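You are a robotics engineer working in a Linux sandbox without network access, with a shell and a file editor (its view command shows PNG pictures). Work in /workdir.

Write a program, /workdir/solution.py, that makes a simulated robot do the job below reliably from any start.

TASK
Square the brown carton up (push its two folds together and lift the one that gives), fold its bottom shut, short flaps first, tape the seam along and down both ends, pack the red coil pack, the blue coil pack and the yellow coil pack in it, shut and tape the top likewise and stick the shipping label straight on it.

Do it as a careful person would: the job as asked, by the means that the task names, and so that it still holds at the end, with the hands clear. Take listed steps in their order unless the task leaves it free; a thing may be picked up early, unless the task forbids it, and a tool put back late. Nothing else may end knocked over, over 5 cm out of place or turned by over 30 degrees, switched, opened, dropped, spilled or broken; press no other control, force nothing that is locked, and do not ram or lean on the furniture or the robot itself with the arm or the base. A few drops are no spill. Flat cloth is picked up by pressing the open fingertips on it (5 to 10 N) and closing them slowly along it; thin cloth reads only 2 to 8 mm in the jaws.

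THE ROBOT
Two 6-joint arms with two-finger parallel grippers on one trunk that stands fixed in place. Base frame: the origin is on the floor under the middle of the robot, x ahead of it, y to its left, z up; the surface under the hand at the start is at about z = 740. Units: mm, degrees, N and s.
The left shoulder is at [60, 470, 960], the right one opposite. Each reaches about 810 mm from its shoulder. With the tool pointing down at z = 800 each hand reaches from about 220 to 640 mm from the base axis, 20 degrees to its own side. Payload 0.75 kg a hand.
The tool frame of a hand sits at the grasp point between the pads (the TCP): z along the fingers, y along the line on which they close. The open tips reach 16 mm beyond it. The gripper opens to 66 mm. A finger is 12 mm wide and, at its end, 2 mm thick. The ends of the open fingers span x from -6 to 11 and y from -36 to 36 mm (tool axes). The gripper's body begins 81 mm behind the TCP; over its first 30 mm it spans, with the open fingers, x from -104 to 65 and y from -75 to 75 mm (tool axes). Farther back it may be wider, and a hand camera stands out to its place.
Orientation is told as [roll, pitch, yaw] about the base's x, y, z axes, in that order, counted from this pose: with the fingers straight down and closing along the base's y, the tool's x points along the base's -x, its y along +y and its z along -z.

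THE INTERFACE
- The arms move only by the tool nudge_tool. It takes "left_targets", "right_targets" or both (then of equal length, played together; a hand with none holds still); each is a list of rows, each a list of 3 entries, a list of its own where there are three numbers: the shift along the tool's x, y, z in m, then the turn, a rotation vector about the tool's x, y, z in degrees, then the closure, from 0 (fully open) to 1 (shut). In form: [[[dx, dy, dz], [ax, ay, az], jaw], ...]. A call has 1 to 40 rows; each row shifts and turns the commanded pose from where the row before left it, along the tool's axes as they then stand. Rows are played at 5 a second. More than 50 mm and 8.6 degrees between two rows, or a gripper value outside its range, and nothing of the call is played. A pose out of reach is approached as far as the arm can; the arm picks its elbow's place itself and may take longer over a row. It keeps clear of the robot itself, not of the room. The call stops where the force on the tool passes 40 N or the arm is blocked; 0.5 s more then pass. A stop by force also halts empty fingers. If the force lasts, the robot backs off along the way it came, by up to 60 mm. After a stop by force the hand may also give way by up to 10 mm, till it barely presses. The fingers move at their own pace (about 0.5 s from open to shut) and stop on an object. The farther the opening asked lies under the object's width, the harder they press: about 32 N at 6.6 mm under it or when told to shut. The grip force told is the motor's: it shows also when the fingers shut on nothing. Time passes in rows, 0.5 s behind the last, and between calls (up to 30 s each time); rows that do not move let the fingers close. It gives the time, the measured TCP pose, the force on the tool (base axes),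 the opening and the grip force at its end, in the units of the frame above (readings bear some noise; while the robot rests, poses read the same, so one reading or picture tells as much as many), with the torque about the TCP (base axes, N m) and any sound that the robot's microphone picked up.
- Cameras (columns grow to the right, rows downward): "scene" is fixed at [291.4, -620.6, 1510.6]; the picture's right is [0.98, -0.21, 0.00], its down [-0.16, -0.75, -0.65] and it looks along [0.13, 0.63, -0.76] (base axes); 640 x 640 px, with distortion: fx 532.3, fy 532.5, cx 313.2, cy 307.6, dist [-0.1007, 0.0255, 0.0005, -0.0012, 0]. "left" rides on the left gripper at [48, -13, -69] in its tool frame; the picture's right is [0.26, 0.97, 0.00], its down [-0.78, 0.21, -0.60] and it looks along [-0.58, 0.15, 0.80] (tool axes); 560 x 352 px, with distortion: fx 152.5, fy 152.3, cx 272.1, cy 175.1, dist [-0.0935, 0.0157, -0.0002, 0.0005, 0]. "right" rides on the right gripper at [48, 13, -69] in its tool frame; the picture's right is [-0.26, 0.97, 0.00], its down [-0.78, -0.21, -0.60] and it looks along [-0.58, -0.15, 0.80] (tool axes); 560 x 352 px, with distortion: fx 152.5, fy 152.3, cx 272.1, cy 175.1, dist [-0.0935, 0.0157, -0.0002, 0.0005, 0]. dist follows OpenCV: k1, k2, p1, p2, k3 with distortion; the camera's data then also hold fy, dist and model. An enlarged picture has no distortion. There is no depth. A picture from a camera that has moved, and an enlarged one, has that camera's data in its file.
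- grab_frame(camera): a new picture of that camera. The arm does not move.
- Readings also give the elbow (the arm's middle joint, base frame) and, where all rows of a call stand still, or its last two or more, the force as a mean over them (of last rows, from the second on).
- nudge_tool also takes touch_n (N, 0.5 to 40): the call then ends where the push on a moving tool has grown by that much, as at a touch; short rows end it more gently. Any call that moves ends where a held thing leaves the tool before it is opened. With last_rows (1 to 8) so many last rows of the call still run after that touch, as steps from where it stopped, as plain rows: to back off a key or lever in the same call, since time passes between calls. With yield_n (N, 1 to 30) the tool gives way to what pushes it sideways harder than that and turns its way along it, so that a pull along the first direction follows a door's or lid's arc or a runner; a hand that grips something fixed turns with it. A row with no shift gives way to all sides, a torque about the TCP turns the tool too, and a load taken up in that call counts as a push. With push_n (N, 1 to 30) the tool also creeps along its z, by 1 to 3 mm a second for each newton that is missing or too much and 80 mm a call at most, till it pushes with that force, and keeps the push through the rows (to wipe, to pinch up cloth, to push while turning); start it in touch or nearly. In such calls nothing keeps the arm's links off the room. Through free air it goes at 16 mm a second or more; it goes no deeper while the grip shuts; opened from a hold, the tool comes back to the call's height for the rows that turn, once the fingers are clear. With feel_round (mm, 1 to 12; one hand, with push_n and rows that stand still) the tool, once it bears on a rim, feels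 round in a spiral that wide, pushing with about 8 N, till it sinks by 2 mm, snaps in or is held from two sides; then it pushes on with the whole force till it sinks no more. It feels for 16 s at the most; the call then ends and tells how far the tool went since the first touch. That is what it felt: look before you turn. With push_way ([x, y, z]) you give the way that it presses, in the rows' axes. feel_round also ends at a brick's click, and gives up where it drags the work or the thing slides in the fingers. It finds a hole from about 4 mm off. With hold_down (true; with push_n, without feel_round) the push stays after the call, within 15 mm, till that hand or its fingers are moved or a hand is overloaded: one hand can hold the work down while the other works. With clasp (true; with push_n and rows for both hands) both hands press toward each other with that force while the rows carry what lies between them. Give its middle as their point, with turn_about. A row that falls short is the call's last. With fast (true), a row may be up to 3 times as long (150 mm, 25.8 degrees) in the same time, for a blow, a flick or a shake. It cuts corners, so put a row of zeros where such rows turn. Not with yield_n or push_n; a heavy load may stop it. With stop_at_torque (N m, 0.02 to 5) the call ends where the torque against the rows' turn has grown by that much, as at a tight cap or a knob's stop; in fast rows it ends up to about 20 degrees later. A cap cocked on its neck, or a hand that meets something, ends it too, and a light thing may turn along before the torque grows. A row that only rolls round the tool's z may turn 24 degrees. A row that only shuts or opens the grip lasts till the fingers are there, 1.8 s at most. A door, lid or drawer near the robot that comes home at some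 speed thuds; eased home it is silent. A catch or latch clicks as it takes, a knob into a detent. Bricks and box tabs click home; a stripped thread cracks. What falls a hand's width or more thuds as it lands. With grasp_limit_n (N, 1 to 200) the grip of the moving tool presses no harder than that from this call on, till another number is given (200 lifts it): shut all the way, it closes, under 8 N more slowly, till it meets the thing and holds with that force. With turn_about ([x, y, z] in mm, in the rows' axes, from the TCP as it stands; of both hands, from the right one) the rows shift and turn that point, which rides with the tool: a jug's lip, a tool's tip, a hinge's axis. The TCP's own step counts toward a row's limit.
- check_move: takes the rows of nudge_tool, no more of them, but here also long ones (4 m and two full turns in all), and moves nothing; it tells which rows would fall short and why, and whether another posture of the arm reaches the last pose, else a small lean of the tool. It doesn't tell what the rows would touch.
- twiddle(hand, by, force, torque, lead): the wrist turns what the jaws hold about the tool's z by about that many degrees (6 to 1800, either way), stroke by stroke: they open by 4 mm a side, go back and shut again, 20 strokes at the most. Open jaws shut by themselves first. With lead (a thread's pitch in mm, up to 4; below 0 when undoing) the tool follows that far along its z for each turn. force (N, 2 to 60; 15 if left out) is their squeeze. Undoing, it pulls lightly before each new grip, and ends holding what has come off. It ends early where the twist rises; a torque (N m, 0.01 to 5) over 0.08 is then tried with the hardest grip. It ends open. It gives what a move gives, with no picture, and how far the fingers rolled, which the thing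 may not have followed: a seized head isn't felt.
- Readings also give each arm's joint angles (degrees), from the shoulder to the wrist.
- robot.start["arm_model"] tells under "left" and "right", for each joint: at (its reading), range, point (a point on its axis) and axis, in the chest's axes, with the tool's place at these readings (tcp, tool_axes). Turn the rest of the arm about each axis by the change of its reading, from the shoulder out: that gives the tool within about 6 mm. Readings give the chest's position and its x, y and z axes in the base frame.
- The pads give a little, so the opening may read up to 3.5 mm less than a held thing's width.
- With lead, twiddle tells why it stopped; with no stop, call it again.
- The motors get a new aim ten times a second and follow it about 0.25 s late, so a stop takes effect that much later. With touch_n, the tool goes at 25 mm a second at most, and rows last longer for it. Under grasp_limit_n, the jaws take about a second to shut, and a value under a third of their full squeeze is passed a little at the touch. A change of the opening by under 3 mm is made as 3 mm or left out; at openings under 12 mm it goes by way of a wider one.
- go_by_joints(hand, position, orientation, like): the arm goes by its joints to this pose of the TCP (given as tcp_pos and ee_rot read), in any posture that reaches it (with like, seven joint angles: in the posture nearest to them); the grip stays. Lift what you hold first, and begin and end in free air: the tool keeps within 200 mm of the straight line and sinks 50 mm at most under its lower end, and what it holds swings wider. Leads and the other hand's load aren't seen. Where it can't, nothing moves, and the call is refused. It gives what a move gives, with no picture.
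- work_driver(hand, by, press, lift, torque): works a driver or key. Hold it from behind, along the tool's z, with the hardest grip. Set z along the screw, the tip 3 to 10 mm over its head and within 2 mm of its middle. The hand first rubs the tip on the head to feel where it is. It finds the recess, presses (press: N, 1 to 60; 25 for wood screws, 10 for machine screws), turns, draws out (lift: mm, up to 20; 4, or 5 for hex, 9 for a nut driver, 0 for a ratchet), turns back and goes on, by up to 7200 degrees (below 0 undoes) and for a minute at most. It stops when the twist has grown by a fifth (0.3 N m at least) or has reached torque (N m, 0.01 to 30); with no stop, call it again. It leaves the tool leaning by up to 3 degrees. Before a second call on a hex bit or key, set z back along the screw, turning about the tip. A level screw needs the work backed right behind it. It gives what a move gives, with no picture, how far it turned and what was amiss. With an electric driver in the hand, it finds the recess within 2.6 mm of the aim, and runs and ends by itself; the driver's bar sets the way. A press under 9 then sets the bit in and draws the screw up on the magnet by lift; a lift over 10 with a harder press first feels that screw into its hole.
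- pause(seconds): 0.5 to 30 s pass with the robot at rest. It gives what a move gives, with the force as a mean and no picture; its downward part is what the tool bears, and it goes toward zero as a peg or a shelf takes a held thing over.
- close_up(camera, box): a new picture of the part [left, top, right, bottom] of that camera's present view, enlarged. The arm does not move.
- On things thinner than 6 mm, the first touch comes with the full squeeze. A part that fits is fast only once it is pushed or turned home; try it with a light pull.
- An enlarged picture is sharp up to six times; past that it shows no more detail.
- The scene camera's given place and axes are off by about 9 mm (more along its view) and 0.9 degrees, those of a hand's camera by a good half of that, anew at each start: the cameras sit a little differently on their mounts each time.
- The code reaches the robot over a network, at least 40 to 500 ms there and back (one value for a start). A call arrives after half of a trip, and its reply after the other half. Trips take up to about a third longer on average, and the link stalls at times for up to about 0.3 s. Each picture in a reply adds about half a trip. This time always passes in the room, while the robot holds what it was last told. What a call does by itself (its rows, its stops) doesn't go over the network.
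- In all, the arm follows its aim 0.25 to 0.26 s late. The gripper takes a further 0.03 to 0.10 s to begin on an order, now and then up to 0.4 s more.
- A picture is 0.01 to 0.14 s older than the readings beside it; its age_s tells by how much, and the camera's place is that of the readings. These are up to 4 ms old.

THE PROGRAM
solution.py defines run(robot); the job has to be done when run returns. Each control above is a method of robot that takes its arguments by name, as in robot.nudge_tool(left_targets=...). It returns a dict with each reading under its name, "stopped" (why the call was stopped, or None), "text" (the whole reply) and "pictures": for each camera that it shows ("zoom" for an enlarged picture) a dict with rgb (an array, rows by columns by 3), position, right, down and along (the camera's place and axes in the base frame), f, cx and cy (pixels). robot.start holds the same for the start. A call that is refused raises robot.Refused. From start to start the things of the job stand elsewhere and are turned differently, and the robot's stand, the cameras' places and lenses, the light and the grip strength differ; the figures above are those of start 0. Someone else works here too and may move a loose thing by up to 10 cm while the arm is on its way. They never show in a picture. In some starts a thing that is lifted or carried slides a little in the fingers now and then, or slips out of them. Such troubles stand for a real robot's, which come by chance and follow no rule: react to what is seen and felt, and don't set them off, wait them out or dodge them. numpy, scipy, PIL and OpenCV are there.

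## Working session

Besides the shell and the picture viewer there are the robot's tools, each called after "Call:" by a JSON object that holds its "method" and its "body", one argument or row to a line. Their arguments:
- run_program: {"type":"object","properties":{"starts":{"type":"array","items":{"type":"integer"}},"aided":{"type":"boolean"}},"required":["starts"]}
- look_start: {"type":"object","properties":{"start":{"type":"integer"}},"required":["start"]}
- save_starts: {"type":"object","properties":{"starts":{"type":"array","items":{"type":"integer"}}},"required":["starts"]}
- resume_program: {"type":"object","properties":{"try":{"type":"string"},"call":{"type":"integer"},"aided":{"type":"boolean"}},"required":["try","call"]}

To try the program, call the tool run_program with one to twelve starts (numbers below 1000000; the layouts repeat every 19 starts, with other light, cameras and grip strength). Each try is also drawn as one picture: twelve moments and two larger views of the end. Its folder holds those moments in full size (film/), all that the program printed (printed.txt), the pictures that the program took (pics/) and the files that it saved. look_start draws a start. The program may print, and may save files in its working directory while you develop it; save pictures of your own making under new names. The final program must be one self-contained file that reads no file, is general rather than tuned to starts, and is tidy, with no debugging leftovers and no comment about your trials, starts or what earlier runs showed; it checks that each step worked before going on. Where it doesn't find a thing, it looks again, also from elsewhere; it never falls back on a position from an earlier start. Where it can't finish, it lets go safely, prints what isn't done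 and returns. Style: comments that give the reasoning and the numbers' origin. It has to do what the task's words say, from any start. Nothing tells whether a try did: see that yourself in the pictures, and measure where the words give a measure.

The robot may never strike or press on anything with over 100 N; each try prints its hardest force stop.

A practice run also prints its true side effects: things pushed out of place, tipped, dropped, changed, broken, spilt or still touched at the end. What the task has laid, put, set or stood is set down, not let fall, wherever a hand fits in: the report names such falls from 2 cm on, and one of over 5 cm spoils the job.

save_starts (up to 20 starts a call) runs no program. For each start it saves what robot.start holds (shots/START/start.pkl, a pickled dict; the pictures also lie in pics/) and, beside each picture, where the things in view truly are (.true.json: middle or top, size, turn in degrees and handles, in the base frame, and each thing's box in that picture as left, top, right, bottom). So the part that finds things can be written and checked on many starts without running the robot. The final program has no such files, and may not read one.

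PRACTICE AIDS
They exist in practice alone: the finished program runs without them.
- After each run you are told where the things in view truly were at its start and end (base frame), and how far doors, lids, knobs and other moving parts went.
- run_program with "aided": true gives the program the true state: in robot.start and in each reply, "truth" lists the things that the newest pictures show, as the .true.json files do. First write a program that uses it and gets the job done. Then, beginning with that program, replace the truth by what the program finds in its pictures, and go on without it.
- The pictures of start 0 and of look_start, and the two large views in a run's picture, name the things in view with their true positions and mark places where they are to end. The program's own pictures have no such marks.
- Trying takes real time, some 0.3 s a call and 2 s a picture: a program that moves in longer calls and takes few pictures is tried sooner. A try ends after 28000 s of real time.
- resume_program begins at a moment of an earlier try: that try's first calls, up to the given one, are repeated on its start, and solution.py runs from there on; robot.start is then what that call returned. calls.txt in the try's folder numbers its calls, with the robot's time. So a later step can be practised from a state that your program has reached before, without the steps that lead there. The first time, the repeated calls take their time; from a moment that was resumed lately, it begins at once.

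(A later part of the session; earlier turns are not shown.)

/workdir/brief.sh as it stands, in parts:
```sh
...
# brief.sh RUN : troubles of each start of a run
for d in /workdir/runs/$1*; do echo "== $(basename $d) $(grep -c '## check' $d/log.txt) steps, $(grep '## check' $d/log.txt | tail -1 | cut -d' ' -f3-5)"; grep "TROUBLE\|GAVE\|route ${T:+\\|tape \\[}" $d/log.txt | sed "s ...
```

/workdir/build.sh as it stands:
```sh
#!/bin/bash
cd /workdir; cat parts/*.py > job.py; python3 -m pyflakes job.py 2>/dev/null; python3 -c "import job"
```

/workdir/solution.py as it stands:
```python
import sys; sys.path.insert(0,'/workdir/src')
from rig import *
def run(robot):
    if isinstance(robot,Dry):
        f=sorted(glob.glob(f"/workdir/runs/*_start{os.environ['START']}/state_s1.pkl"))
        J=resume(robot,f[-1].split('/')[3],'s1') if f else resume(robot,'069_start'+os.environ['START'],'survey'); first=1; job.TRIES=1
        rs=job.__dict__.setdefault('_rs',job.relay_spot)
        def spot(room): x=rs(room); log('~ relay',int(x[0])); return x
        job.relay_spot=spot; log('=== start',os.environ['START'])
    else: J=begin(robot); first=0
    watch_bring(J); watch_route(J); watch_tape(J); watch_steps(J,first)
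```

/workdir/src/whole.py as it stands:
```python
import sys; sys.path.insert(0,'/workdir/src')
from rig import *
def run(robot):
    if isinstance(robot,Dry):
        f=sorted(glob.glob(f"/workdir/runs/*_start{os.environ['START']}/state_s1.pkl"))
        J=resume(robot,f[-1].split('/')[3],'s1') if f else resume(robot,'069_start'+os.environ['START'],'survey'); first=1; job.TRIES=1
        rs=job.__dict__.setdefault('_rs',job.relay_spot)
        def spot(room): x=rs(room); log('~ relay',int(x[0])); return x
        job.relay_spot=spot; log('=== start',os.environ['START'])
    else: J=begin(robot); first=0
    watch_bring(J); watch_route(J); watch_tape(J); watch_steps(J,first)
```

```bash
cd /workdir && grep -H "left the tool" runs/09[3-9]*/log.txt runs/1*/log.txt | grep TROUBLE | sed 's/runs.//;s/.log.txt//' | cut -c1-200; echo; grep -H "TROUBLE" runs/09[39]*/log.txt runs/105*/log.txt | sed 's/runs.//;s/.log.txt//; s/the force on the tool passed its limit//; s/(the readings.*measured one//' | cut -c1-190
```

```text
099_start0:[458] TROUBLE pack the yellow pack: stopped in row 1 (left hand): the held thing left the tool; the commanded pose is now the measured one ['pack2141', 'park_pack2129', 'approach1098', 'tra
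099_start102:[445] TROUBLE pack the red pack: stopped in row 5 (left hand): the held thing left the tool; the commanded pose is now the measured one ['pack2140', 'take_pack2111', 'go1019', 'move1016',
099_start102:[467] TROUBLE pack the red pack: stopped in row 4 (left hand): the held thing left the tool; the commanded pose is now the measured one ['pack2141', 'park_pack2129', 'approach1098', 'trav
105_start1009:[491] TROUBLE pack the blue pack: stopped in row 5 (left hand): the held thing left the tool; the commanded pose is now the measured one ['pack2159', 'take_pack2130', 'go1021', 'move1018
105_start1025:[236] TROUBLE tape the bottom: stopped in row 6 (right hand): the held thing left the tool; the commanded pose is now the measured one ['seal2078', 'take_gun2015', 'go1021', 'move1018', 
110_start2015:[201] TROUBLE tape the bottom: stopped in row 6 (right hand): the held thing left the tool; the commanded pose is now the measured one ['seal2117', 'take_gun2054', 'go1055', 'move1052', 

093_start0:[141] TROUBLE stand it bottom up: the carton does not look as it should ['stand_bottom_up1854', 'tumble1846', 'measure1716']
093_start1:[167] TROUBLE stand it bottom up: the carton does not stay square ['stand_bottom_up1855', 'true_up1873']
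093_start3:[281] TROUBLE fold the bottom's short flaps: the right arm does not reach the work ['crease1878', 'approach1724', 'approach1092']
093_start3:[317] TROUBLE fold the bottom's short flaps: the right arm does not reach the work ['crease1877', 'bring1962', 'slide1944', 'approach1724', 'approach1092']
093_start3:[331] TROUBLE fold the bottom's short flaps: the right arm does not reach the work ['crease1877', 'bring1962', 'slide1944', 'approach1724', 'approach1092']
093_start3:[345] TROUBLE fold the bottom's short flaps: the right arm does not reach the work ['crease1877', 'bring1962', 'slide1944', 'approach1724', 'approach1092']
093_start3:[359] TROUBLE fold the bottom's short flaps: the right arm does not reach the work ['crease1877', 'bring1962', 'slide1944', 'approach1724', 'approach1092']
093_start7:[729] TROUBLE tape the top: the tape does not cover the seam and both ends ['seal2042']
093_start7:[821] TROUBLE tape the top: the tape does not cover the seam and both ends ['seal2042']
093_start7:[914] TROUBLE tape the top: the tape does not cover the seam and both ends ['seal2042']
093_start7:[1008] TROUBLE tape the top: the tape does not cover the seam and both ends ['seal2042']
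093_start7:[1101] TROUBLE tape the top: the tape does not cover the seam and both ends ['seal2042']
099_start0:[458] TROUBLE pack the yellow pack: stopped in row 1 (left hand): the held thing left the tool; the commanded pose is now the measured one ['pack2141', 'park_pack2129', 'approach1
099_start102:[389] TROUBLE lay it on its side: stopped in row 9 (left hand):  at 40 N  ['lay_on_side2083', 'tumble1853', 'move1016', 'play998', 'call965']
099_start102:[417] TROUBLE stand it upright: stopped in row 13 (left hand):  at 40 N  ['stand_upright2095', 'tumble1853', 'move1016', 'play998', 'call965']
099_start102:[445] TROUBLE pack the red pack: stopped in row 5 (left hand): the held thing left the tool; the commanded pose is now the measured one ['pack2140', 'take_pack2111', 'go1019', '
099_start102:[467] TROUBLE pack the red pack: stopped in row 4 (left hand): the held thing left the tool; the commanded pose is now the measured one ['pack2141', 'park_pack2129', 'approach10
099_start213:[328] TROUBLE tape the bottom: stopped in row 11 (right hand):  at 52 N  ['seal2062', 'put_gun2023', 'go1019', 'move1016', 'play998', 'call965']
099_start3:[714] TROUBLE press it down: refused: the controller broke the call off; the robot may have moved ['press_label2188', 'approach1098', 'travel1079', 'play998', 'call965']
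099_start310:[313] TROUBLE lay it on its side: stopped in row 9 (left hand):  at 40 N  ['lay_on_side2083', 'tumble1853', 'move1016', 'play998', 'call965']
099_start310:[340] TROUBLE stand it upright: stopped in row 13 (left hand):  at 40 N  ['stand_upright2095', 'tumble1853', 'move1016', 'play998', 'call965']
099_start310:[697] TROUBLE press it down: refused: the controller broke the call off; the robot may have moved ['press_label2188', 'approach1098', 'travel1079', 'play998', 'call965']
099_start427:[309] TROUBLE tape the bottom: the tape does not cover the seam and both ends ['seal2064']
099_start427:[401] TROUBLE tape the bottom: the tape does not cover the seam and both ends ['seal2064']
099_start427:[493] TROUBLE tape the bottom: the tape does not cover the seam and both ends ['seal2064']
099_start427:[585] TROUBLE tape the bottom: the tape does not cover the seam and both ends ['seal2064']
099_start427:[676] TROUBLE tape the bottom: the tape does not cover the seam and both ends ['seal2064']
105_start1009:[80] TROUBLE square the carton up: stopped in row 4 (left hand):  at 40 N  ['square1830', 'move1018', 'play1000', 'call967']
105_start1009:[108] TROUBLE square the carton up: stopped in row 5 (left hand):  at 40 N  ['square1830', 'move1018', 'play1000', 'call967']
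105_start1009:[207] TROUBLE fold the bottom's short flaps: a short flap is not creased ['crease1922']
105_start1009:[491] TROUBLE pack the blue pack: stopped in row 5 (left hand): the held thing left the tool; the commanded pose is now the measured one ['pack2159', 'take_pack2130', 'go1021',
105_start1012:[362] TROUBLE pack the red pack: a pack has not gone down ['pack2164', 'set_pack_down2140']
105_start1012:[423] TROUBLE pack the red pack: the red has been moved ['pack2161', 'take_pack2119', 'approach1743']
105_start1012:[458] TROUBLE pack the red pack: the red is not to be seen ['pack2161', 'take_pack2118', 'locate1659']
105_start1019:[350] TROUBLE pack the red pack: the fingers missed the red pack ['pack2161', 'take_pack2125']
105_start1021:[226] TROUBLE fold the bottom's long flaps: a long flap is not creased ['fold1968']
105_start1022:[415] TROUBLE pack the blue pack: the blue is not to be seen ['pack2159', 'take_pack2118', 'locate1659']
105_start1022:[433] TROUBLE pack the blue pack: the blue is not to be seen ['pack2159', 'take_pack2118', 'locate1659']
105_start1022:[451] TROUBLE pack the blue pack: the blue is not to be seen ['pack2159', 'take_pack2118', 'locate1659']
105_start1022:[469] TROUBLE pack the blue pack: the blue is not to be seen ['pack2159', 'take_pack2118', 'locate1659']
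105_start1022:[487] TROUBLE pack the blue pack: the blue is not to be seen ['pack2159', 'take_pack2118', 'locate1659']
105_start1025:[236] TROUBLE tape the bottom: stopped in row 6 (right hand): the held thing left the tool; the commanded pose is now the measured one ['seal2078', 'take_gun2015', 'go1021', 'm
```

```bash
cd /workdir && sed -n '/checkpoint s2 /,/checkpoint s3 /p' runs/110_start2028/log.txt | cut -c1-170; for d in runs/110_*; do echo ${d#*start} $(sed -n '/checkpoint s2 /,/checkpoint s3 /p' $d/log.txt | grep "force" | grep -o "^\[[0-9]*\] force \[[^]]*\]" | tr -d '\n' | sed 's/ force//g') $(sed -n '/checkpoint s2 /,/checkpoint s3 /p' $d/log.txt | grep seen | tail -1 | cut -c1-50); done; sed -n 105,130p runs/110_start2028/calls.txt | paste -sd' '
```

```text
## checkpoint s2 call 54 t None
[72] seen (385.0,-244.1) -93.2 w44 f[0 0 0 0] 0.28 d [-18.  -1.] true ? lb0 Fb0 bb0 bt0 lt0 Ft0 lw2
[78] seen (399.0,-263.4) -92.9 w6 f[0 0 0 0] 0.67 d [ -4. -20.] true ? lb0 Fb0 bb0 lt0 bt0 Ft0 lw2
[78] seen (399.3,-263.4) -92.9 w2 f[0 0 0 0] 0.99 d [ -4. -20.] true ? lb0 Fb0 bb0 lt0 bt0 Ft0 lw2
[96] seen (368.9,-272.8) -86.8 w2 f[0 0 0 0] 1.00 d [ -1. -11.] true ? lb0 Fb0 bb0 bt0 lt0 Ft0 lw2
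[114] seen (357.4,-253.4) -83.3 w3 f[0 0 0 0] 1.00 d [-11.   5.] true ? lb0 Fb0 rb0 bb0 lt0 bt0 Ft0 lw2
[128] !! ['stopped in row 4 (left hand): the force on the tool passed its limit at 40 N (the readings are from after the stop); the commanded pose is now the measured one
[128] TROUBLE square the carton up: stopped in row 4 (left hand): the force on the tool passed its limit at 40 N (the readings are from after the stop); the commanded pos
[128] recover
[144] seen (358.9,-257.2) -83.5 w3 f[0 0 0 0] 1.00 d [ 2. -4.] true ? lb0 Fb0 bb0 lt0 bt0 Ft0 lw2
[156] force [33. 10.] ['attempt2309', 'square1849']
[174] seen (354.3,-196.7) -83.1 w84 f[0 0 0 0] 0.95 d [  4. -14.] true [ 354.4 -197.4  818. ] -82.9 bb0 lb0 rb0 Fb0 bt0 rt0 lt0 Ft0 lw84
## checkpoint s3 call 174 t None
2014 [81] [ 6. 32.][82] [12. 32.][84] [31. 22.] [101] seen (372.4,-114.2) -89.7 w85 f[0 0 0 0] 0.9
2015 [90] [ 8. 30.] [99] seen (387.7,-125.4) -88.8 w82 f[0 0 0 0] 0.94
2016 [81] [32. 16.][82] [35. 21.] [99] seen (364.3,-158.4) -73.1 w92 f[0 0 0 0] 1.00
2017 [131] [33. 21.] [148] seen (401.3,-159.1) -86.5 w86 f[0 0 0 0] 0.9
2018 [202] [17. 30.][203] [14. 35.] [221] seen (317.5,-118.4) -89.3 w84 f[0 0 0 0] 0.9
2019 [65] [31. 11.] [83] seen (413.2,-136.0) -81.8 w92 f[0 0 0 0] 1.00
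2020 [81] [31. 23.][89] [ 9. 33.] [98] seen (393.3,-96.9) -80.5 w85 f[0 0 0 0] 1.00
2021 [150] [35. 21.] [167] seen (373.9,-136.6) -81.9 w92 f[0 0 0 0] 0.9
2023 [115] seen (373.7,-111.9) -100.4 w91 f[0 0 0 0] 1.
2028 [156] [33. 10.] [174] seen (354.3,-196.7) -83.1 w84 f[0 0 0 0] 0.9
2029 [109] [10. 30.] [118] seen (370.6,-115.9) -92.7 w85 f[0 0 0 0] 1.0
2030 [115] seen (347.7,-83.2) -91.3 w81 f[0 0 0 0] 0.98
105 222.9 s nudge_tool 106 223.9 s nudge_tool 107 227.1 s nudge_tool 108 228.3 s nudge_tool 109 231.6 s nudge_tool 110 231.7 s grab_frame 111 235.7 s nudge_tool 112 235.8 s grab_frame 113 240.1 s nudge_tool 114 240.2 s grab_frame 115 244.6 s nudge_tool 116 248.9 s nudge_tool 117 249.0 s grab_frame 118 249.2 s grab_frame 119 249.3 s grab_frame 120 251.3 s nudge_tool 121 252.3 s nudge_tool 122 253.3 s nudge_tool 123 254.3 s nudge_tool 124 255.3 s nudge_tool 125 256.4 s nudge_tool 126 257.3 s nudge_tool 127 260.4 s nudge_tool 128 261.8 s nudge_tool 129 263.2 s nudge_tool 130 265.0 s nudge_tool
```

```bash
cd /workdir && ./build.sh && cp src/whole.py solution.py
```

```text
(no output)
```

Call:
{"method": "run_program", "body": {
  "starts": [3002,3018,3020,3012,3006,3007,3015,3019,3005,3008,3011,3014],
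  "aided": true
}}

```text
start 3002: the program ran to its end; ended at 2173 s after 907 calls; force stops 0; side effects: none; picture: runs/111_start3002/film.png
truly, at the start (base frame, mm): brown carton middle [365.0, -100.0, 742.0], turned -88.0 degrees; red coil pack middle [360.0, 329.0, 766.0], turned -102.0 degrees; brown carton inside top [320.0, -102.0, 819.0], turned -88.0 degrees; blue coil pack middle [339.0, 244.0, 766.0], turned -105.0 degrees; yellow coil pack middle [318.0, 158.0, 766.0], turned -102.0 degrees; shipping label middle [567.0, -227.0, 815.0], turned -78.0 degrees; brown carton left wall middle [363.0, -65.0, 749.0], turned to 2.0 degrees (shut 90.0, open 0.0); brown carton left bottom flap middle [279.0, -68.0, 749.0], turned to 0.0 degrees (shut 90.0, open 0.0); brown carton front bottom flap middle [276.0, -103.0, 742.0], turned to 0.0 degrees (shut 90.0, open 0.0); brown carton back wall middle [370.0, -249.0, 751.0], turned to 178.0 degrees (shut 90.0, open 0.0); brown carton back bottom flap middle [282.0, -253.0, 751.0], turned to 0.0 degrees (shut 90.0, open 0.0); grey pack tray middle [339.0, 244.0, 747.0], turned -104.0 degrees; brown carton left top flap middle [448.0, -61.0, 749.0], turned to 0.0 degrees (shut 90.0, open 0.0); brown carton front top flap middle [454.0, -96.0, 742.0], turned to 0.0 degrees (shut 90.0, open 0.0); brown carton right wall middle [372.0, -285.0, 744.0], turned to 2.0 degrees (shut 90.0, open 0.0); brown carton right bottom flap middle [287.0, -288.0, 744.0], turned to -0.0 degrees (shut 90.0, open 0.0)
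truly, at the end (base frame, mm): brown carton middle [425.0, -52.0, 792.0], turned -79.0 degrees; shipping label middle [314.0, -73.0, 845.0], turned 11.0 degrees; brown carton right top flap middle [364.0, -139.0, 839.0], turned to 89.8 degrees (shut 90.0, open 0.0); brown carton right wall middle [371.0, -176.0, 792.0], turned to 89.7 degrees (shut 90.0, open 0.0); blue work shirt middle [576.0, 338.0, 784.0], its own corners (two of the hem, then the upper outer ends) [[483.0, 330.0, 743.0], [586.0, 355.0, 742.0], [495.0, 214.0, 752.0], [508.0, 397.0, 741.0]], the middle of its top edge [684.0, 306.0, 745.0], 12% lying open; grey pack tray middle [339.0, 244.0, 747.0], turned -104.0 degrees; brown carton back top flap middle [312.0, -74.0, 843.0], turned to 90.1 degrees (shut 90.0, open 0.0); brown carton front top flap middle [388.0, -59.0, 843.0], turned to 90.1 degrees (shut 90.0, open 0.0); red tape gun middle [368.0, -509.0, 769.0], turned -102.0 degrees; label feeder middle [592.0, -222.0, 777.0], turned -78.0 degrees; brown carton back wall middle [275.0, -81.0, 792.0], turned to 90.3 degrees (shut 90.0, open 0.0); brown carton left top flap middle [336.0, 6.0, 839.0], turned to 89.8 degrees (shut 90.0, open 0.0); brown carton left wall middle [329.0, 44.0, 792.0], turned to 89.7 degrees (shut 90.0, open 0.0); grey work shirt middle [588.0, -571.0, 786.0], its own corners (two of the hem, then the upper outer ends) [[683.0, -613.0, 742.0], [654.0, -595.0, 741.0], [685.0, -532.0, 770.0], [683.0, -544.0, 744.0]], the middle of its top edge [530.0, -549.0, 820.0], 12% lying open
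truly, parts that move: brown carton left wall turns from 90 (shut) to 0 (open) degrees: 2 at the start, 2 to 135 on the way, 89.7 at the end; brown carton left bottom flap turns from 90 (shut) to 0 (open) degrees: 0 at the start, 0 to 127.2 on the way, 89.7 at the end; brown carton front bottom flap turns from 90 (shut) to 0 (open) degrees: 0 at the start, -1.3 to 90.3 on the way, 90 at the end; brown carton back wall turns from 90 (shut) to 0 (open) degrees: 178 at the start, 45 to 178 on the way, 90.3 at the end; brown carton back bottom flap turns from 90 (shut) to 0 (open) degrees: 0 at the start, 0 to 90.3 on the way, 90 at the end; brown carton left top flap turns from 90 (shut) to 0 (open) degrees: 0 at the start, -1.4 to 126.7 on the way, 89.8 at the end; brown carton front top flap turns from 90 (shut) to 0 (open) degrees: 0 at the start, -0.7 to 90.3 on the way, 90.1 at the end; brown carton right wall turns from 90 (shut) to 0 (open) degrees: 2 at the start, 2 to 135 on the way, 89.7 at the end
pack the yellow pack: a pack has not gone down
pack the yellow pack: no clear way for the right arm

start 3018: the program ran to its end; ended at 1799 s after 798 calls; force stops 0; side effects: none; picture: runs/111_start3018/film.png
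truly, at the start (base frame, mm): brown carton middle [369.0, -25.0, 742.0], turned -90.0 degrees; red coil pack middle [349.0, 378.0, 766.0], turned -88.0 degrees; brown carton inside top [324.0, -25.0, 818.0], turned -90.0 degrees; blue coil pack middle [349.0, 290.0, 766.0], turned -91.0 degrees; yellow coil pack middle [349.0, 202.0, 766.0], turned -88.0 degrees; shipping label middle [583.0, -235.0, 815.0], turned -90.0 degrees; brown carton left wall middle [369.0, 10.0, 748.0], turned to 2.0 degrees (shut 90.0, open 0.0); brown carton left bottom flap middle [284.0, 10.0, 748.0], turned to 0.0 degrees (shut 90.0, open 0.0); brown carton front bottom flap middle [280.0, -25.0, 742.0], turned to 0.0 degrees (shut 90.0, open 0.0); brown carton left top flap middle [454.0, 10.0, 748.0], turned to 0.0 degrees (shut 90.0, open 0.0); brown carton front top flap middle [458.0, -25.0, 742.0], turned to 0.0 degrees (shut 90.0, open 0.0); brown carton back wall middle [369.0, -175.0, 751.0], turned to 178.0 degrees (shut 90.0, open 0.0); brown carton back bottom flap middle [280.0, -175.0, 751.0], turned to 0.0 degrees (shut 90.0, open 0.0); grey pack tray middle [349.0, 290.0, 747.0], turned -90.0 degrees; brown carton back top flap middle [458.0, -175.0, 751.0], turned to 0.0 degrees (shut 90.0, open 0.0); blue work shirt middle [575.0, 388.0, 784.0], its own corners (two of the hem, then the upper outer ends) [[483.0, 380.0, 743.0], [586.0, 406.0, 742.0], [495.0, 264.0, 752.0], [508.0, 447.0, 741.0]], the middle of its top edge [684.0, 357.0, 745.0], 12% lying open
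truly, at the end (base frame, mm): brown carton middle [416.0, -43.0, 792.0], turned -77.0 degrees; shipping label middle [307.0, -70.0, 845.0], turned 12.0 degrees; brown carton right top flap middle [357.0, -132.0, 839.0], turned to 89.8 degrees (shut 90.0, open 0.0); brown carton right wall middle [366.0, -169.0, 792.0], turned to 89.8 degrees (shut 90.0, open 0.0); grey pack tray middle [349.0, 290.0, 747.0], turned -90.0 degrees; red tape gun middle [352.0, -454.0, 769.0], turned -89.0 degrees; blue work shirt middle [575.0, 388.0, 784.0], its own corners (two of the hem, then the upper outer ends) [[483.0, 380.0, 743.0], [586.0, 406.0, 742.0], [495.0, 264.0, 752.0], [508.0, 447.0, 741.0]], the middle of its top edge [684.0, 357.0, 745.0], 12% lying open; brown carton back top flap middle [304.0, -69.0, 843.0], turned to 90.1 degrees (shut 90.0, open 0.0); brown carton front top flap middle [379.0, -51.0, 843.0], turned to 90.1 degrees (shut 90.0, open 0.0); label feeder middle [609.0, -235.0, 777.0], turned -90.0 degrees; grey work shirt middle [588.0, -521.0, 786.0], its own corners (two of the hem, then the upper outer ends) [[683.0, -562.0, 742.0], [654.0, -545.0, 741.0], [685.0, -481.0, 770.0], [683.0, -494.0, 744.0]], the middle of its top edge [530.0, -499.0, 820.0], 12% lying open; brown carton back wall middle [266.0, -77.0, 792.0], turned to 90.2 degrees (shut 90.0, open 0.0); brown carton left top flap middle [325.0, 12.0, 839.0], turned to 89.8 degrees (shut 90.0, open 0.0); brown carton left wall middle [317.0, 49.0, 792.0], turned to 89.8 degrees (shut 90.0, open 0.0)
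truly, parts that move: brown carton left wall turns from 90 (shut) to 0 (open) degrees: 2 at the start, 2 to 135 on the way, 89.8 at the end; brown carton left bottom flap turns from 90 (shut) to 0 (open) degrees: 0 at the start, 0 to 126.9 on the way, 89.7 at the end; brown carton front bottom flap turns from 90 (shut) to 0 (open) degrees: 0 at the start, -1.2 to 90.3 on the way, 90 at the end; brown carton left top flap turns from 90 (shut) to 0 (open) degrees: 0 at the start, -0.5 to 126.8 on the way, 89.8 at the end; brown carton front top flap turns from 90 (shut) to 0 (open) degrees: 0 at the start, -0.9 to 90.3 on the way, 90.1 at the end; brown carton back wall turns from 90 (shut) to 0 (open) degrees: 178 at the start, 45 to 178 on the way, 90.2 at the end; brown carton back bottom flap turns from 90 (shut) to 0 (open) degrees: 0 at the start, 0 to 90.3 on the way, 89.9 at the end; brown carton back top flap turns from 90 (shut) to 0 (open) degrees: 0 at the start, -0.7 to 90.3 on the way, 90.1 at the end

start 3020: the program ran to its end; ended at 1661 s after 798 calls; force stops 0; side effects: none; picture: runs/111_start3020/film.png
truly, at the start (base frame, mm): brown carton middle [369.0, -25.0, 742.0], turned -90.0 degrees; red coil pack middle [349.0, 378.0, 766.0], turned -88.0 degrees; brown carton inside top [324.0, -25.0, 818.0], turned -90.0 degrees; blue coil pack middle [349.0, 290.0, 766.0], turned -91.0 degrees; yellow coil pack middle [349.0, 202.0, 766.0], turned -88.0 degrees; shipping label middle [583.0, -235.0, 815.0], turned -90.0 degrees; brown carton back wall middle [369.0, -175.0, 751.0], turned to 178.0 degrees (shut 90.0, open 0.0); brown carton back bottom flap middle [280.0, -175.0, 751.0], turned to 0.0 degrees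 (shut 90.0, open 0.0); grey pack tray middle [349.0, 290.0, 747.0], turned -90.0 degrees; brown carton front bottom flap middle [280.0, -25.0, 742.0], turned to 0.0 degrees (shut 90.0, open 0.0); brown carton left wall middle [369.0, 10.0, 748.0], turned to 2.0 degrees (shut 90.0, open 0.0); brown carton left bottom flap middle [284.0, 10.0, 748.0], turned to 0.0 degrees (shut 90.0, open 0.0); brown carton back top flap middle [458.0, -175.0, 751.0], turned to 0.0 degrees (shut 90.0, open 0.0); brown carton front top flap middle [458.0, -25.0, 742.0], turned to 0.0 degrees (shut 90.0, open 0.0); brown carton left top flap middle [454.0, 10.0, 748.0], turned to 0.0 degrees (shut 90.0, open 0.0); blue work shirt middle [575.0, 388.0, 784.0], its own corners (two of the hem, then the upper outer ends) [[483.0, 380.0, 743.0], [586.0, 406.0, 742.0], [495.0, 264.0, 752.0], [508.0, 447.0, 741.0]], the middle of its top edge [684.0, 357.0, 745.0], 12% lying open
truly, at the end (base frame, mm): brown carton middle [431.0, -42.0, 792.0], turned -79.0 degrees; shipping label middle [318.0, -63.0, 845.0], turned 10.0 degrees; brown carton right top flap middle [369.0, -129.0, 839.0], turned to 89.8 degrees (shut 90.0, open 0.0); brown carton right wall middle [376.0, -166.0, 792.0], turned to 89.7 degrees (shut 90.0, open 0.0); grey pack tray middle [349.0, 290.0, 747.0], turned -90.0 degrees; red tape gun middle [348.0, -454.0, 769.0], turned -89.0 degrees; blue work shirt middle [575.0, 388.0, 784.0], its own corners (two of the hem, then the upper outer ends) [[483.0, 380.0, 743.0], [586.0, 406.0, 742.0], [495.0, 264.0, 752.0], [508.0, 447.0, 741.0]], the middle of its top edge [684.0, 357.0, 745.0], 12% lying open; brown carton back top flap middle [317.0, -64.0, 843.0], turned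 to 90.1 degrees (shut 90.0, open 0.0); brown carton front top flap middle [393.0, -49.0, 843.0], turned to 90.2 degrees (shut 90.0, open 0.0); label feeder middle [609.0, -235.0, 777.0], turned -90.0 degrees; grey work shirt middle [588.0, -521.0, 786.0], its own corners (two of the hem, then the upper outer ends) [[683.0, -562.0, 742.0], [654.0, -545.0, 741.0], [685.0, -481.0, 770.0], [683.0, -494.0, 744.0]], the middle of its top edge [530.0, -499.0, 820.0], 12% lying open; brown carton left top flap middle [341.0, 16.0, 839.0], turned to 89.8 degrees (shut 90.0, open 0.0); brown carton left wall middle [334.0, 54.0, 792.0], turned to 89.7 degrees (shut 90.0, open 0.0); brown carton back wall middle [280.0, -71.0, 792.0], turned to 90.3 degrees (shut 90.0, open 0.0)
truly, parts that move: brown carton back wall turns from 90 (shut) to 0 (open) degrees: 178 at the start, 45 to 178 on the way, 90.3 at the end; brown carton back bottom flap turns from 90 (shut) to 0 (open) degrees: 0 at the start, 0 to 90.3 on the way, 90 at the end; brown carton front bottom flap turns from 90 (shut) to 0 (open) degrees: 0 at the start, -1.3 to 90.3 on the way, 90 at the end; brown carton left wall turns from 90 (shut) to 0 (open) degrees: 2 at the start, 2 to 135 on the way, 89.7 at the end; brown carton left bottom flap turns from 90 (shut) to 0 (open) degrees: 0 at the start, 0 to 127.1 on the way, 89.7 at the end; brown carton back top flap turns from 90 (shut) to 0 (open) degrees: 0 at the start, -1.5 to 90.3 on the way, 90.1 at the end; brown carton front top flap turns from 90 (shut) to 0 (open) degrees: 0 at the start, -1 to 90.3 on the way, 90.2 at the end; brown carton left top flap turns from 90 (shut) to 0 (open) degrees: 0 at the start, -1.7 to 126.7 on the way, 89.8 at the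 end
lay it on its side: a pose was out of reach

start 3012: the program ran to its end; ended at 1633 s after 786 calls; force stops 0; side effects: none; picture: runs/111_start3012/film.png
truly, at the start (base frame, mm): brown carton middle [345.0, -81.0, 742.0], turned -100.0 degrees; red coil pack middle [384.0, 187.0, 766.0], turned 95.0 degrees; brown carton inside top [301.0, -74.0, 818.0], turned -100.0 degrees; blue coil pack middle [378.0, 275.0, 766.0], turned 93.0 degrees; yellow coil pack middle [372.0, 362.0, 766.0], turned 96.0 degrees; shipping label middle [551.0, -265.0, 815.0], turned -111.0 degrees; brown carton left wall middle [351.0, -46.0, 748.0], turned to 2.0 degrees (shut 90.0, open 0.0); brown carton left bottom flap middle [267.0, -32.0, 748.0], turned to 0.0 degrees (shut 90.0, open 0.0); brown carton front bottom flap middle [258.0, -66.0, 742.0], turned to 0.0 degrees (shut 90.0, open 0.0); brown carton left top flap middle [435.0, -61.0, 748.0], turned to 0.0 degrees (shut 90.0, open 0.0); brown carton front top flap middle [433.0, -96.0, 742.0], turned to 0.0 degrees (shut 90.0, open 0.0); brown carton back wall middle [320.0, -229.0, 751.0], turned to 178.0 degrees (shut 90.0, open 0.0); grey pack tray middle [378.0, 275.0, 747.0], turned 94.0 degrees; brown carton back bottom flap middle [232.0, -214.0, 751.0], turned to 0.0 degrees (shut 90.0, open 0.0); brown carton back top flap middle [408.0, -244.0, 751.0], turned to 0.0 degrees (shut 90.0, open 0.0); blue work shirt middle [576.0, 338.0, 784.0], its own corners (two of the hem, then the upper outer ends) [[483.0, 330.0, 743.0], [586.0, 355.0, 742.0], [495.0, 214.0, 752.0], [508.0, 397.0, 741.0]], the middle of its top edge [684.0, 306.0, 745.0], 12% lying open
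truly, at the end (base frame, mm): brown carton middle [386.0, -27.0, 792.0], turned -87.0 degrees; shipping label middle [273.0, -32.0, 845.0], turned 2.0 degrees; grey pack tray middle [378.0, 275.0, 747.0], turned 94.0 degrees; blue work shirt middle [576.0, 338.0, 784.0], its own corners (two of the hem, then the upper outer ends) [[483.0, 330.0, 743.0], [586.0, 355.0, 742.0], [495.0, 214.0, 752.0], [508.0, 397.0, 741.0]], the middle of its top edge [684.0, 306.0, 745.0], 12% lying open; brown carton right top flap middle [313.0, -105.0, 839.0], turned to 89.8 degrees (shut 90.0, open 0.0); brown carton right wall middle [314.0, -143.0, 792.0], turned to 89.8 degrees (shut 90.0, open 0.0); label feeder middle [575.0, -274.0, 777.0], turned -111.0 degrees; brown carton left top flap middle [306.0, 43.0, 839.0], turned to 89.8 degrees (shut 90.0, open 0.0); brown carton front top flap middle [348.0, -29.0, 843.0], turned to 90.1 degrees (shut 90.0, open 0.0); brown carton left wall middle [304.0, 81.0, 792.0], turned to 89.8 degrees (shut 90.0, open 0.0); red tape gun middle [331.0, -544.0, 769.0], turned -80.0 degrees; brown carton back top flap middle [270.0, -33.0, 843.0], turned to 90.1 degrees (shut 90.0, open 0.0); grey work shirt middle [588.0, -571.0, 786.0], its own corners (two of the hem, then the upper outer ends) [[683.0, -613.0, 742.0], [654.0, -595.0, 741.0], [685.0, -532.0, 770.0], [683.0, -544.0, 744.0]], the middle of its top edge [530.0, -549.0, 820.0], 12% lying open; brown carton back wall middle [232.0, -35.0, 792.0], turned to 90.2 degrees (shut 90.0, open 0.0)
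truly, parts that move: brown carton left wall turns from 90 (shut) to 0 (open) degrees: 2 at the start, 2 to 135 on the way, 89.8 at the end; brown carton left bottom flap turns from 90 (shut) to 0 (open) degrees: 0 at the start, 0 to 126.4 on the way, 89.7 at the end; brown carton front bottom flap turns from 90 (shut) to 0 (open) degrees: 0 at the start, -1.2 to 90.4 on the way, 90 at the end; brown carton left top flap turns from 90 (shut) to 0 (open) degrees: 0 at the start, 0 to 126.3 on the way, 89.8 at the end; brown carton front top flap turns from 90 (shut) to 0 (open) degrees: 0 at the start, -0.4 to 90.3 on the way, 90.1 at the end; brown carton back wall turns from 90 (shut) to 0 (open) degrees: 178 at the start, 45 to 178 on the way, 90.2 at the end; brown carton back bottom flap turns from 90 (shut) to 0 (open) degrees: 0 at the start, -0.6 to 90.3 on the way, 90 at the end; brown carton back top flap turns from 90 (shut) to 0 (open) degrees: 0 at the start, -1.4 to 90.3 on the way, 90.1 at the end
put the gun back: a pose was out of reach

start 3006: the program ran to its end; ended at 529 s after 238 calls; force stops 2, the hardest at 40 N; side effects: none; picture: runs/111_start3006/film.png
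truly, at the start (base frame, mm): brown carton middle [319.0, -75.0, 742.0], turned -90.0 degrees; red coil pack middle [311.0, 320.0, 766.0], turned -86.0 degrees; brown carton inside top [274.0, -75.0, 818.0], turned -90.0 degrees; blue coil pack middle [314.0, 232.0, 766.0], turned -89.0 degrees; yellow coil pack middle [317.0, 144.0, 766.0], turned -86.0 degrees; shipping label middle [533.0, -285.0, 815.0], turned -90.0 degrees; brown carton back wall middle [319.0, -225.0, 751.0], turned to 178.0 degrees (shut 90.0, open 0.0); grey pack tray middle [314.0, 232.0, 747.0], turned -88.0 degrees; brown carton left wall middle [319.0, -40.0, 748.0], turned to 2.0 degrees (shut 90.0, open 0.0); brown carton back top flap middle [408.0, -225.0, 751.0], turned to 0.0 degrees (shut 90.0, open 0.0); brown carton back bottom flap middle [230.0, -225.0, 751.0], turned to 0.0 degrees (shut 90.0, open 0.0); brown carton front top flap middle [408.0, -75.0, 742.0], turned to 0.0 degrees (shut 90.0, open 0.0); brown carton left top flap middle [404.0, -40.0, 748.0], turned to 0.0 degrees (shut 90.0, open 0.0); brown carton front bottom flap middle [230.0, -75.0, 742.0], turned to 0.0 degrees (shut 90.0, open 0.0); brown carton left bottom flap middle [234.0, -40.0, 748.0], turned to 0.0 degrees (shut 90.0, open 0.0); blue work shirt middle [526.0, 338.0, 784.0], its own corners (two of the hem, then the upper outer ends) [[433.0, 330.0, 743.0], [536.0, 355.0, 742.0], [445.0, 214.0, 752.0], [458.0, 397.0, 741.0]], the middle of its top edge [634.0, 306.0, 745.0], 12% lying open
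truly, at the end (base frame, mm): brown carton middle [322.0, -133.0, 742.0], turned -92.0 degrees; red coil pack middle [311.0, 320.0, 766.0], turned -86.0 degrees; brown carton inside top [278.0, -131.0, 818.0], turned -92.0 degrees; blue coil pack middle [314.0, 232.0, 766.0], turned -89.0 degrees; yellow coil pack middle [317.0, 144.0, 766.0], turned -86.0 degrees; shipping label middle [533.0, -285.0, 815.0], turned -90.0 degrees; blue work shirt middle [526.0, 338.0, 784.0], its own corners (two of the hem, then the upper outer ends) [[433.0, 330.0, 743.0], [536.0, 355.0, 742.0], [445.0, 214.0, 752.0], [458.0, 397.0, 741.0]], the middle of its top edge [634.0, 306.0, 745.0], 12% lying open; brown carton back top flap middle [406.0, -286.0, 751.0], turned to 0.0 degrees (shut 90.0, open 0.0); brown carton back wall middle [317.0, -283.0, 751.0], turned to 178.0 degrees (shut 90.0, open 0.0); label feeder middle [559.0, -285.0, 777.0], turned -90.0 degrees; grey pack tray middle [314.0, 232.0, 747.0], turned -88.0 degrees; brown carton back bottom flap middle [229.0, -280.0, 751.0], turned to 0.0 degrees (shut 90.0, open 0.0); red tape gun middle [318.0, -520.0, 769.0], turned -59.0 degrees; brown carton front top flap middle [411.0, -136.0, 742.0], turned to 0.0 degrees (shut 90.0, open 0.0); brown carton left top flap middle [408.0, -100.0, 748.0], turned to 0.0 degrees (shut 90.0, open 0.0); grey work shirt middle [538.0, -571.0, 786.0], its own corners (two of the hem, then the upper outer ends) [[633.0, -613.0, 742.0], [604.0, -595.0, 741.0], [635.0, -532.0, 770.0], [633.0, -544.0, 744.0]], the middle of its top edge [480.0, -549.0, 820.0], 12% lying open
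truly, parts that move: brown carton back wall turns from 90 (shut) to 0 (open) degrees: 178 at the start, 178 to 178 on the way, 178 at the end; brown carton left wall turns from 90 (shut) to 0 (open) degrees: 2 at the start, 2 to 2 on the way, 2 at the end; brown carton back top flap turns from 90 (shut) to 0 (open) degrees: 0 at the start, 0 to 0 on the way, 0 at the end; brown carton back bottom flap turns from 90 (shut) to 0 (open) degrees: 0 at the start, 0 to 0 on the way, 0 at the end; brown carton front top flap turns from 90 (shut) to 0 (open) degrees: 0 at the start, 0 to 0 on the way, 0 at the end; brown carton left top flap turns from 90 (shut) to 0 (open) degrees: 0 at the start, 0 to 0 on the way, 0 at the end; brown carton front bottom flap turns from 90 (shut) to 0 (open) degrees: 0 at the start, 0 to 0.1 on the way, 0.1 at the end; brown carton left bottom flap turns from 90 (shut) to 0 (open) degrees: 0 at the start, 0 to 0 on the way, 0 at the end
square the carton up: stopped in row 6 (right hand): the force on the tool passed its limit at 40 N (the readings are from after the stop); the commanded pose is now the measured one
square the carton up: the fingers are not on the folds
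square the carton up: stopped in row 2 (right hand): the force on the tool passed its limit at 40 N (the readings are from after the stop); the commanded pose is now the measured one
square the carton up: the fingers slipped off the fold
square the carton up: the fingers are not on the folds

start 3007: the program ran to its end; ended at 1070 s after 492 calls; force stops 2, the hardest at 45 N; side effects: none; picture: runs/111_start3007/film.png
truly, at the start (base frame, mm): brown carton middle [412.0, -145.0, 742.0], turned -83.0 degrees; red coil pack middle [423.0, 302.0, 766.0], turned -88.0 degrees; brown carton inside top [368.0, -151.0, 819.0], turned -83.0 degrees; blue coil pack middle [425.0, 214.0, 766.0], turned -90.0 degrees; yellow coil pack middle [426.0, 126.0, 766.0], turned -87.0 degrees; shipping label middle [618.0, -308.0, 815.0], turned -84.0 degrees; grey pack tray middle [425.0, 214.0, 747.0], turned -89.0 degrees; brown carton front bottom flap middle [324.0, -156.0, 742.0], turned to 0.0 degrees (shut 90.0, open 0.0); brown carton left bottom flap middle [324.0, -121.0, 749.0], turned to 0.0 degrees (shut 90.0, open 0.0); brown carton back bottom flap middle [344.0, -305.0, 751.0], turned to 0.2 degrees (shut 90.0, open 0.0); brown carton left wall middle [408.0, -110.0, 749.0], turned to 2.0 degrees (shut 90.0, open 0.0); brown carton back wall middle [432.0, -293.0, 751.0], turned to 178.0 degrees (shut 90.0, open 0.0); brown carton right wall middle [436.0, -328.0, 744.0], turned to 2.0 degrees (shut 90.0, open 0.0); brown carton front top flap middle [501.0, -133.0, 742.0], turned to 0.0 degrees (shut 90.0, open 0.0); brown carton left top flap middle [492.0, -99.0, 749.0], turned to 0.0 degrees (shut 90.0, open 0.0); brown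 carton back top flap middle [520.0, -282.0, 751.0], turned to 0.0 degrees (shut 90.0, open 0.0)
truly, at the end (base frame, mm): brown carton middle [532.0, -217.0, 792.0], turned -96.0 degrees; red coil pack middle [407.0, -21.0, 762.0], turned -92.0 degrees; brown carton inside top [456.0, -208.0, 748.0], turned -96.0 degrees; blue coil pack middle [425.0, 214.0, 766.0], turned -90.0 degrees; yellow coil pack middle [426.0, 126.0, 766.0], turned -87.0 degrees; shipping label middle [618.0, -308.0, 815.0], turned -84.0 degrees; brown carton right top flap middle [443.0, -319.0, 877.0], turned to -0.0 degrees (shut 90.0, open 0.0); brown carton back top flap middle [379.0, -200.0, 881.0], turned to -0.7 degrees (shut 90.0, open 0.0); brown carton front top flap middle [532.0, -217.0, 881.0], turned to 0.0 degrees (shut 90.0, open 0.0); brown carton right wall middle [443.0, -319.0, 792.0], turned to 89.7 degrees (shut 90.0, open 0.0); brown carton back wall middle [379.0, -200.0, 792.0], turned to 90.3 degrees (shut 90.0, open 0.0); brown carton left top flap middle [468.0, -97.0, 877.0], turned to -0.3 degrees (shut 90.0, open 0.0); brown carton right bottom flap middle [447.0, -281.0, 745.0], turned to 89.7 degrees (shut 90.0, open 0.0); grey pack tray middle [425.0, 214.0, 747.0], turned -89.0 degrees; brown carton back bottom flap middle [417.0, -204.0, 742.0], turned to 90.0 degrees (shut 90.0, open 0.0); brown carton front bottom flap middle [494.0, -212.0, 742.0], turned to 90.0 degrees (shut 90.0, open 0.0)
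truly, parts that move: brown carton front bottom flap turns from 90 (shut) to 0 (open) degrees: 0 at the start, -1.4 to 90.3 on the way, 90 at the end; brown carton left bottom flap turns from 90 (shut) to 0 (open) degrees: 0 at the start, 0 to 126.6 on the way, 89.7 at the end; brown carton back bottom flap turns from 90 (shut) to 0 (open) degrees: 0.2 at the start, 0.2 to 90.3 on the way, 90 at the end; brown carton left wall turns from 90 (shut) to 0 (open) degrees: 2 at the start, 2 to 135 on the way, 89.7 at the end; brown carton back wall turns from 90 (shut) to 0 (open) degrees: 178 at the start, 45 to 178 on the way, 90.3 at the end; brown carton right wall turns from 90 (shut) to 0 (open) degrees: 2 at the start, 2 to 135 on the way, 89.7 at the end; brown carton front top flap turns from 90 (shut) to 0 (open) degrees: 0 at the start, -0.5 to 1.8 on the way, 0 at the end; brown carton left top flap turns from 90 (shut) to 0 (open) degrees: 0 at the start, -0.3 to 2.9 on the way, -0.3 at the end
pack the red pack: the red has been moved
pack the red pack: stopped in row 5 (right hand): the force on the tool passed its limit at 40 N (the readings are from after the stop); the commanded pose is now the measured one
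pack the red pack: stopped in row 6 (left hand): the force on the tool passed its limit at 45 N (the readings are from after the stop); the commanded pose is now the measured one
pack the red pack: the fingers missed the red pack
pack the red pack: the fingers missed the red pack

start 3015: the program ran to its end; ended at 1871 s after 810 calls; force stops 0; side effects: none; picture: runs/111_start3015/film.png
truly, at the start (base frame, mm): brown carton middle [407.0, -40.0, 742.0], turned -97.0 degrees; red coil pack middle [354.0, 327.0, 766.0], turned -93.0 degrees; brown carton inside top [362.0, -34.0, 818.0], turned -97.0 degrees; blue coil pack middle [347.0, 239.0, 766.0], turned -95.0 degrees; yellow coil pack middle [341.0, 152.0, 766.0], turned -92.0 degrees; shipping label middle [568.0, -321.0, 815.0], turned -94.0 degrees; grey pack tray middle [347.0, 239.0, 747.0], turned -94.0 degrees; brown carton front bottom flap middle [318.0, -29.0, 742.0], turned to 0.0 degrees (shut 90.0, open 0.0); brown carton left bottom flap middle [327.0, 6.0, 748.0], turned to 0.0 degrees (shut 90.0, open 0.0); brown carton back bottom flap middle [300.0, -177.0, 751.0], turned to 0.0 degrees (shut 90.0, open 0.0); brown carton left wall middle [411.0, -5.0, 748.0], turned to 2.0 degrees (shut 90.0, open 0.0); brown carton back wall middle [388.0, -189.0, 751.0], turned to 178.0 degrees (shut 90.0, open 0.0); blue work shirt middle [576.0, 338.0, 784.0], its own corners (two of the hem, then the upper outer ends) [[483.0, 330.0, 743.0], [586.0, 355.0, 742.0], [495.0, 214.0, 752.0], [508.0, 397.0, 741.0]], the middle of its top edge [684.0, 306.0, 745.0], 12% lying open; brown carton left top flap middle [495.0, -16.0, 748.0], turned to 0.0 degrees (shut 90.0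, open 0.0); brown carton front top flap middle [495.0, -51.0, 742.0], turned to 0.0 degrees (shut 90.0, open 0.0); brown carton back top flap middle [476.0, -200.0, 751.0], turned to 0.0 degrees (shut 90.0, open 0.0)
truly, at the end (base frame, mm): brown carton middle [448.0, -104.0, 792.0], turned -79.0 degrees; shipping label middle [337.0, -126.0, 845.0], turned 11.0 degrees; brown carton right top flap middle [386.0, -192.0, 839.0], turned to 89.8 degrees (shut 90.0, open 0.0); brown carton right wall middle [394.0, -229.0, 792.0], turned to 89.6 degrees (shut 90.0, open 0.0); brown carton back top flap middle [334.0, -127.0, 843.0], turned to 90.1 degrees (shut 90.0, open 0.0); brown carton front top flap middle [410.0, -111.0, 843.0], turned to 90.1 degrees (shut 90.0, open 0.0); blue work shirt middle [576.0, 338.0, 784.0], its own corners (two of the hem, then the upper outer ends) [[483.0, 330.0, 743.0], [586.0, 355.0, 742.0], [495.0, 214.0, 752.0], [508.0, 397.0, 741.0]], the middle of its top edge [684.0, 306.0, 745.0], 12% lying open; grey pack tray middle [347.0, 239.0, 747.0], turned -94.0 degrees; brown carton back wall middle [297.0, -134.0, 792.0], turned to 90.4 degrees (shut 90.0, open 0.0); label feeder middle [594.0, -323.0, 777.0], turned -94.0 degrees; brown carton left top flap middle [358.0, -47.0, 839.0], turned to 89.8 degrees (shut 90.0, open 0.0); red tape gun middle [322.0, -515.0, 769.0], turned -94.0 degrees; grey work shirt middle [588.0, -571.0, 786.0], its own corners (two of the hem, then the upper outer ends) [[683.0, -613.0, 742.0], [654.0, -595.0, 741.0], [685.0, -532.0, 770.0], [683.0, -544.0, 744.0]], the middle of its top edge [530.0, -549.0, 820.0], 12% lying open; brown carton left wall middle [351.0, -9.0, 792.0], turned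 to 89.6 degrees (shut 90.0, open 0.0)
truly, parts that move: brown carton front bottom flap turns from 90 (shut) to 0 (open) degrees: 0 at the start, -1.2 to 90.3 on the way, 90 at the end; brown carton left bottom flap turns from 90 (shut) to 0 (open) degrees: 0 at the start, 0 to 126.7 on the way, 89.7 at the end; brown carton back bottom flap turns from 90 (shut) to 0 (open) degrees: 0 at the start, -0.8 to 90.3 on the way, 90 at the end; brown carton left wall turns from 90 (shut) to 0 (open) degrees: 2 at the start, 2 to 135 on the way, 89.6 at the end; brown carton back wall turns from 90 (shut) to 0 (open) degrees: 178 at the start, 45 to 178 on the way, 90.4 at the end; brown carton left top flap turns from 90 (shut) to 0 (open) degrees: 0 at the start, -1.5 to 126.6 on the way, 89.8 at the end; brown carton front top flap turns from 90 (shut) to 0 (open) degrees: 0 at the start, -0.8 to 90.3 on the way, 90.1 at the end; brown carton back top flap turns from 90 (shut) to 0 (open) degrees: 0 at the start, -0.5 to 90.3 on the way, 90.1 at the end
pack the yellow pack: stopped in row 5 (left hand): the held thing left the tool; the commanded pose is now the measured one

start 3019: the program ran to its end; ended at 1623 s after 774 calls; force stops 0; side effects: none; picture: runs/111_start3019/film.png
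truly, at the start (base frame, mm): brown carton middle [369.0, -75.0, 742.0], turned -90.0 degrees; red coil pack middle [349.0, 328.0, 766.0], turned -88.0 degrees; brown carton inside top [324.0, -75.0, 818.0], turned -90.0 degrees; blue coil pack middle [349.0, 240.0, 766.0], turned -91.0 degrees; yellow coil pack middle [349.0, 152.0, 766.0], turned -88.0 degrees; shipping label middle [583.0, -285.0, 815.0], turned -90.0 degrees; brown carton left wall middle [369.0, -40.0, 748.0], turned to 2.0 degrees (shut 90.0, open 0.0); brown carton left bottom flap middle [284.0, -40.0, 748.0], turned to 0.0 degrees (shut 90.0, open 0.0); brown carton front bottom flap middle [280.0, -75.0, 742.0], turned to 0.0 degrees (shut 90.0, open 0.0); brown carton back wall middle [369.0, -225.0, 751.0], turned to 178.0 degrees (shut 90.0, open 0.0); brown carton left top flap middle [454.0, -40.0, 748.0], turned to 0.0 degrees (shut 90.0, open 0.0); brown carton front top flap middle [458.0, -75.0, 742.0], turned to 0.0 degrees (shut 90.0, open 0.0); brown carton back bottom flap middle [280.0, -225.0, 751.0], turned to 0.0 degrees (shut 90.0, open 0.0); grey pack tray middle [349.0, 240.0, 747.0], turned -90.0 degrees; brown carton back top flap middle [458.0, -225.0, 751.0], turned to 0.0 degrees (shut 90.0, open 0.0); blue work shirt middle [575.0, 338.0, 784.0], its own corners (two of the hem, then the upper outer ends) [[483.0, 330.0, 743.0], [586.0, 356.0, 742.0], [495.0, 214.0, 752.0], [508.0, 397.0, 741.0]], the middle of its top edge [684.0, 307.0, 745.0], 12% lying open
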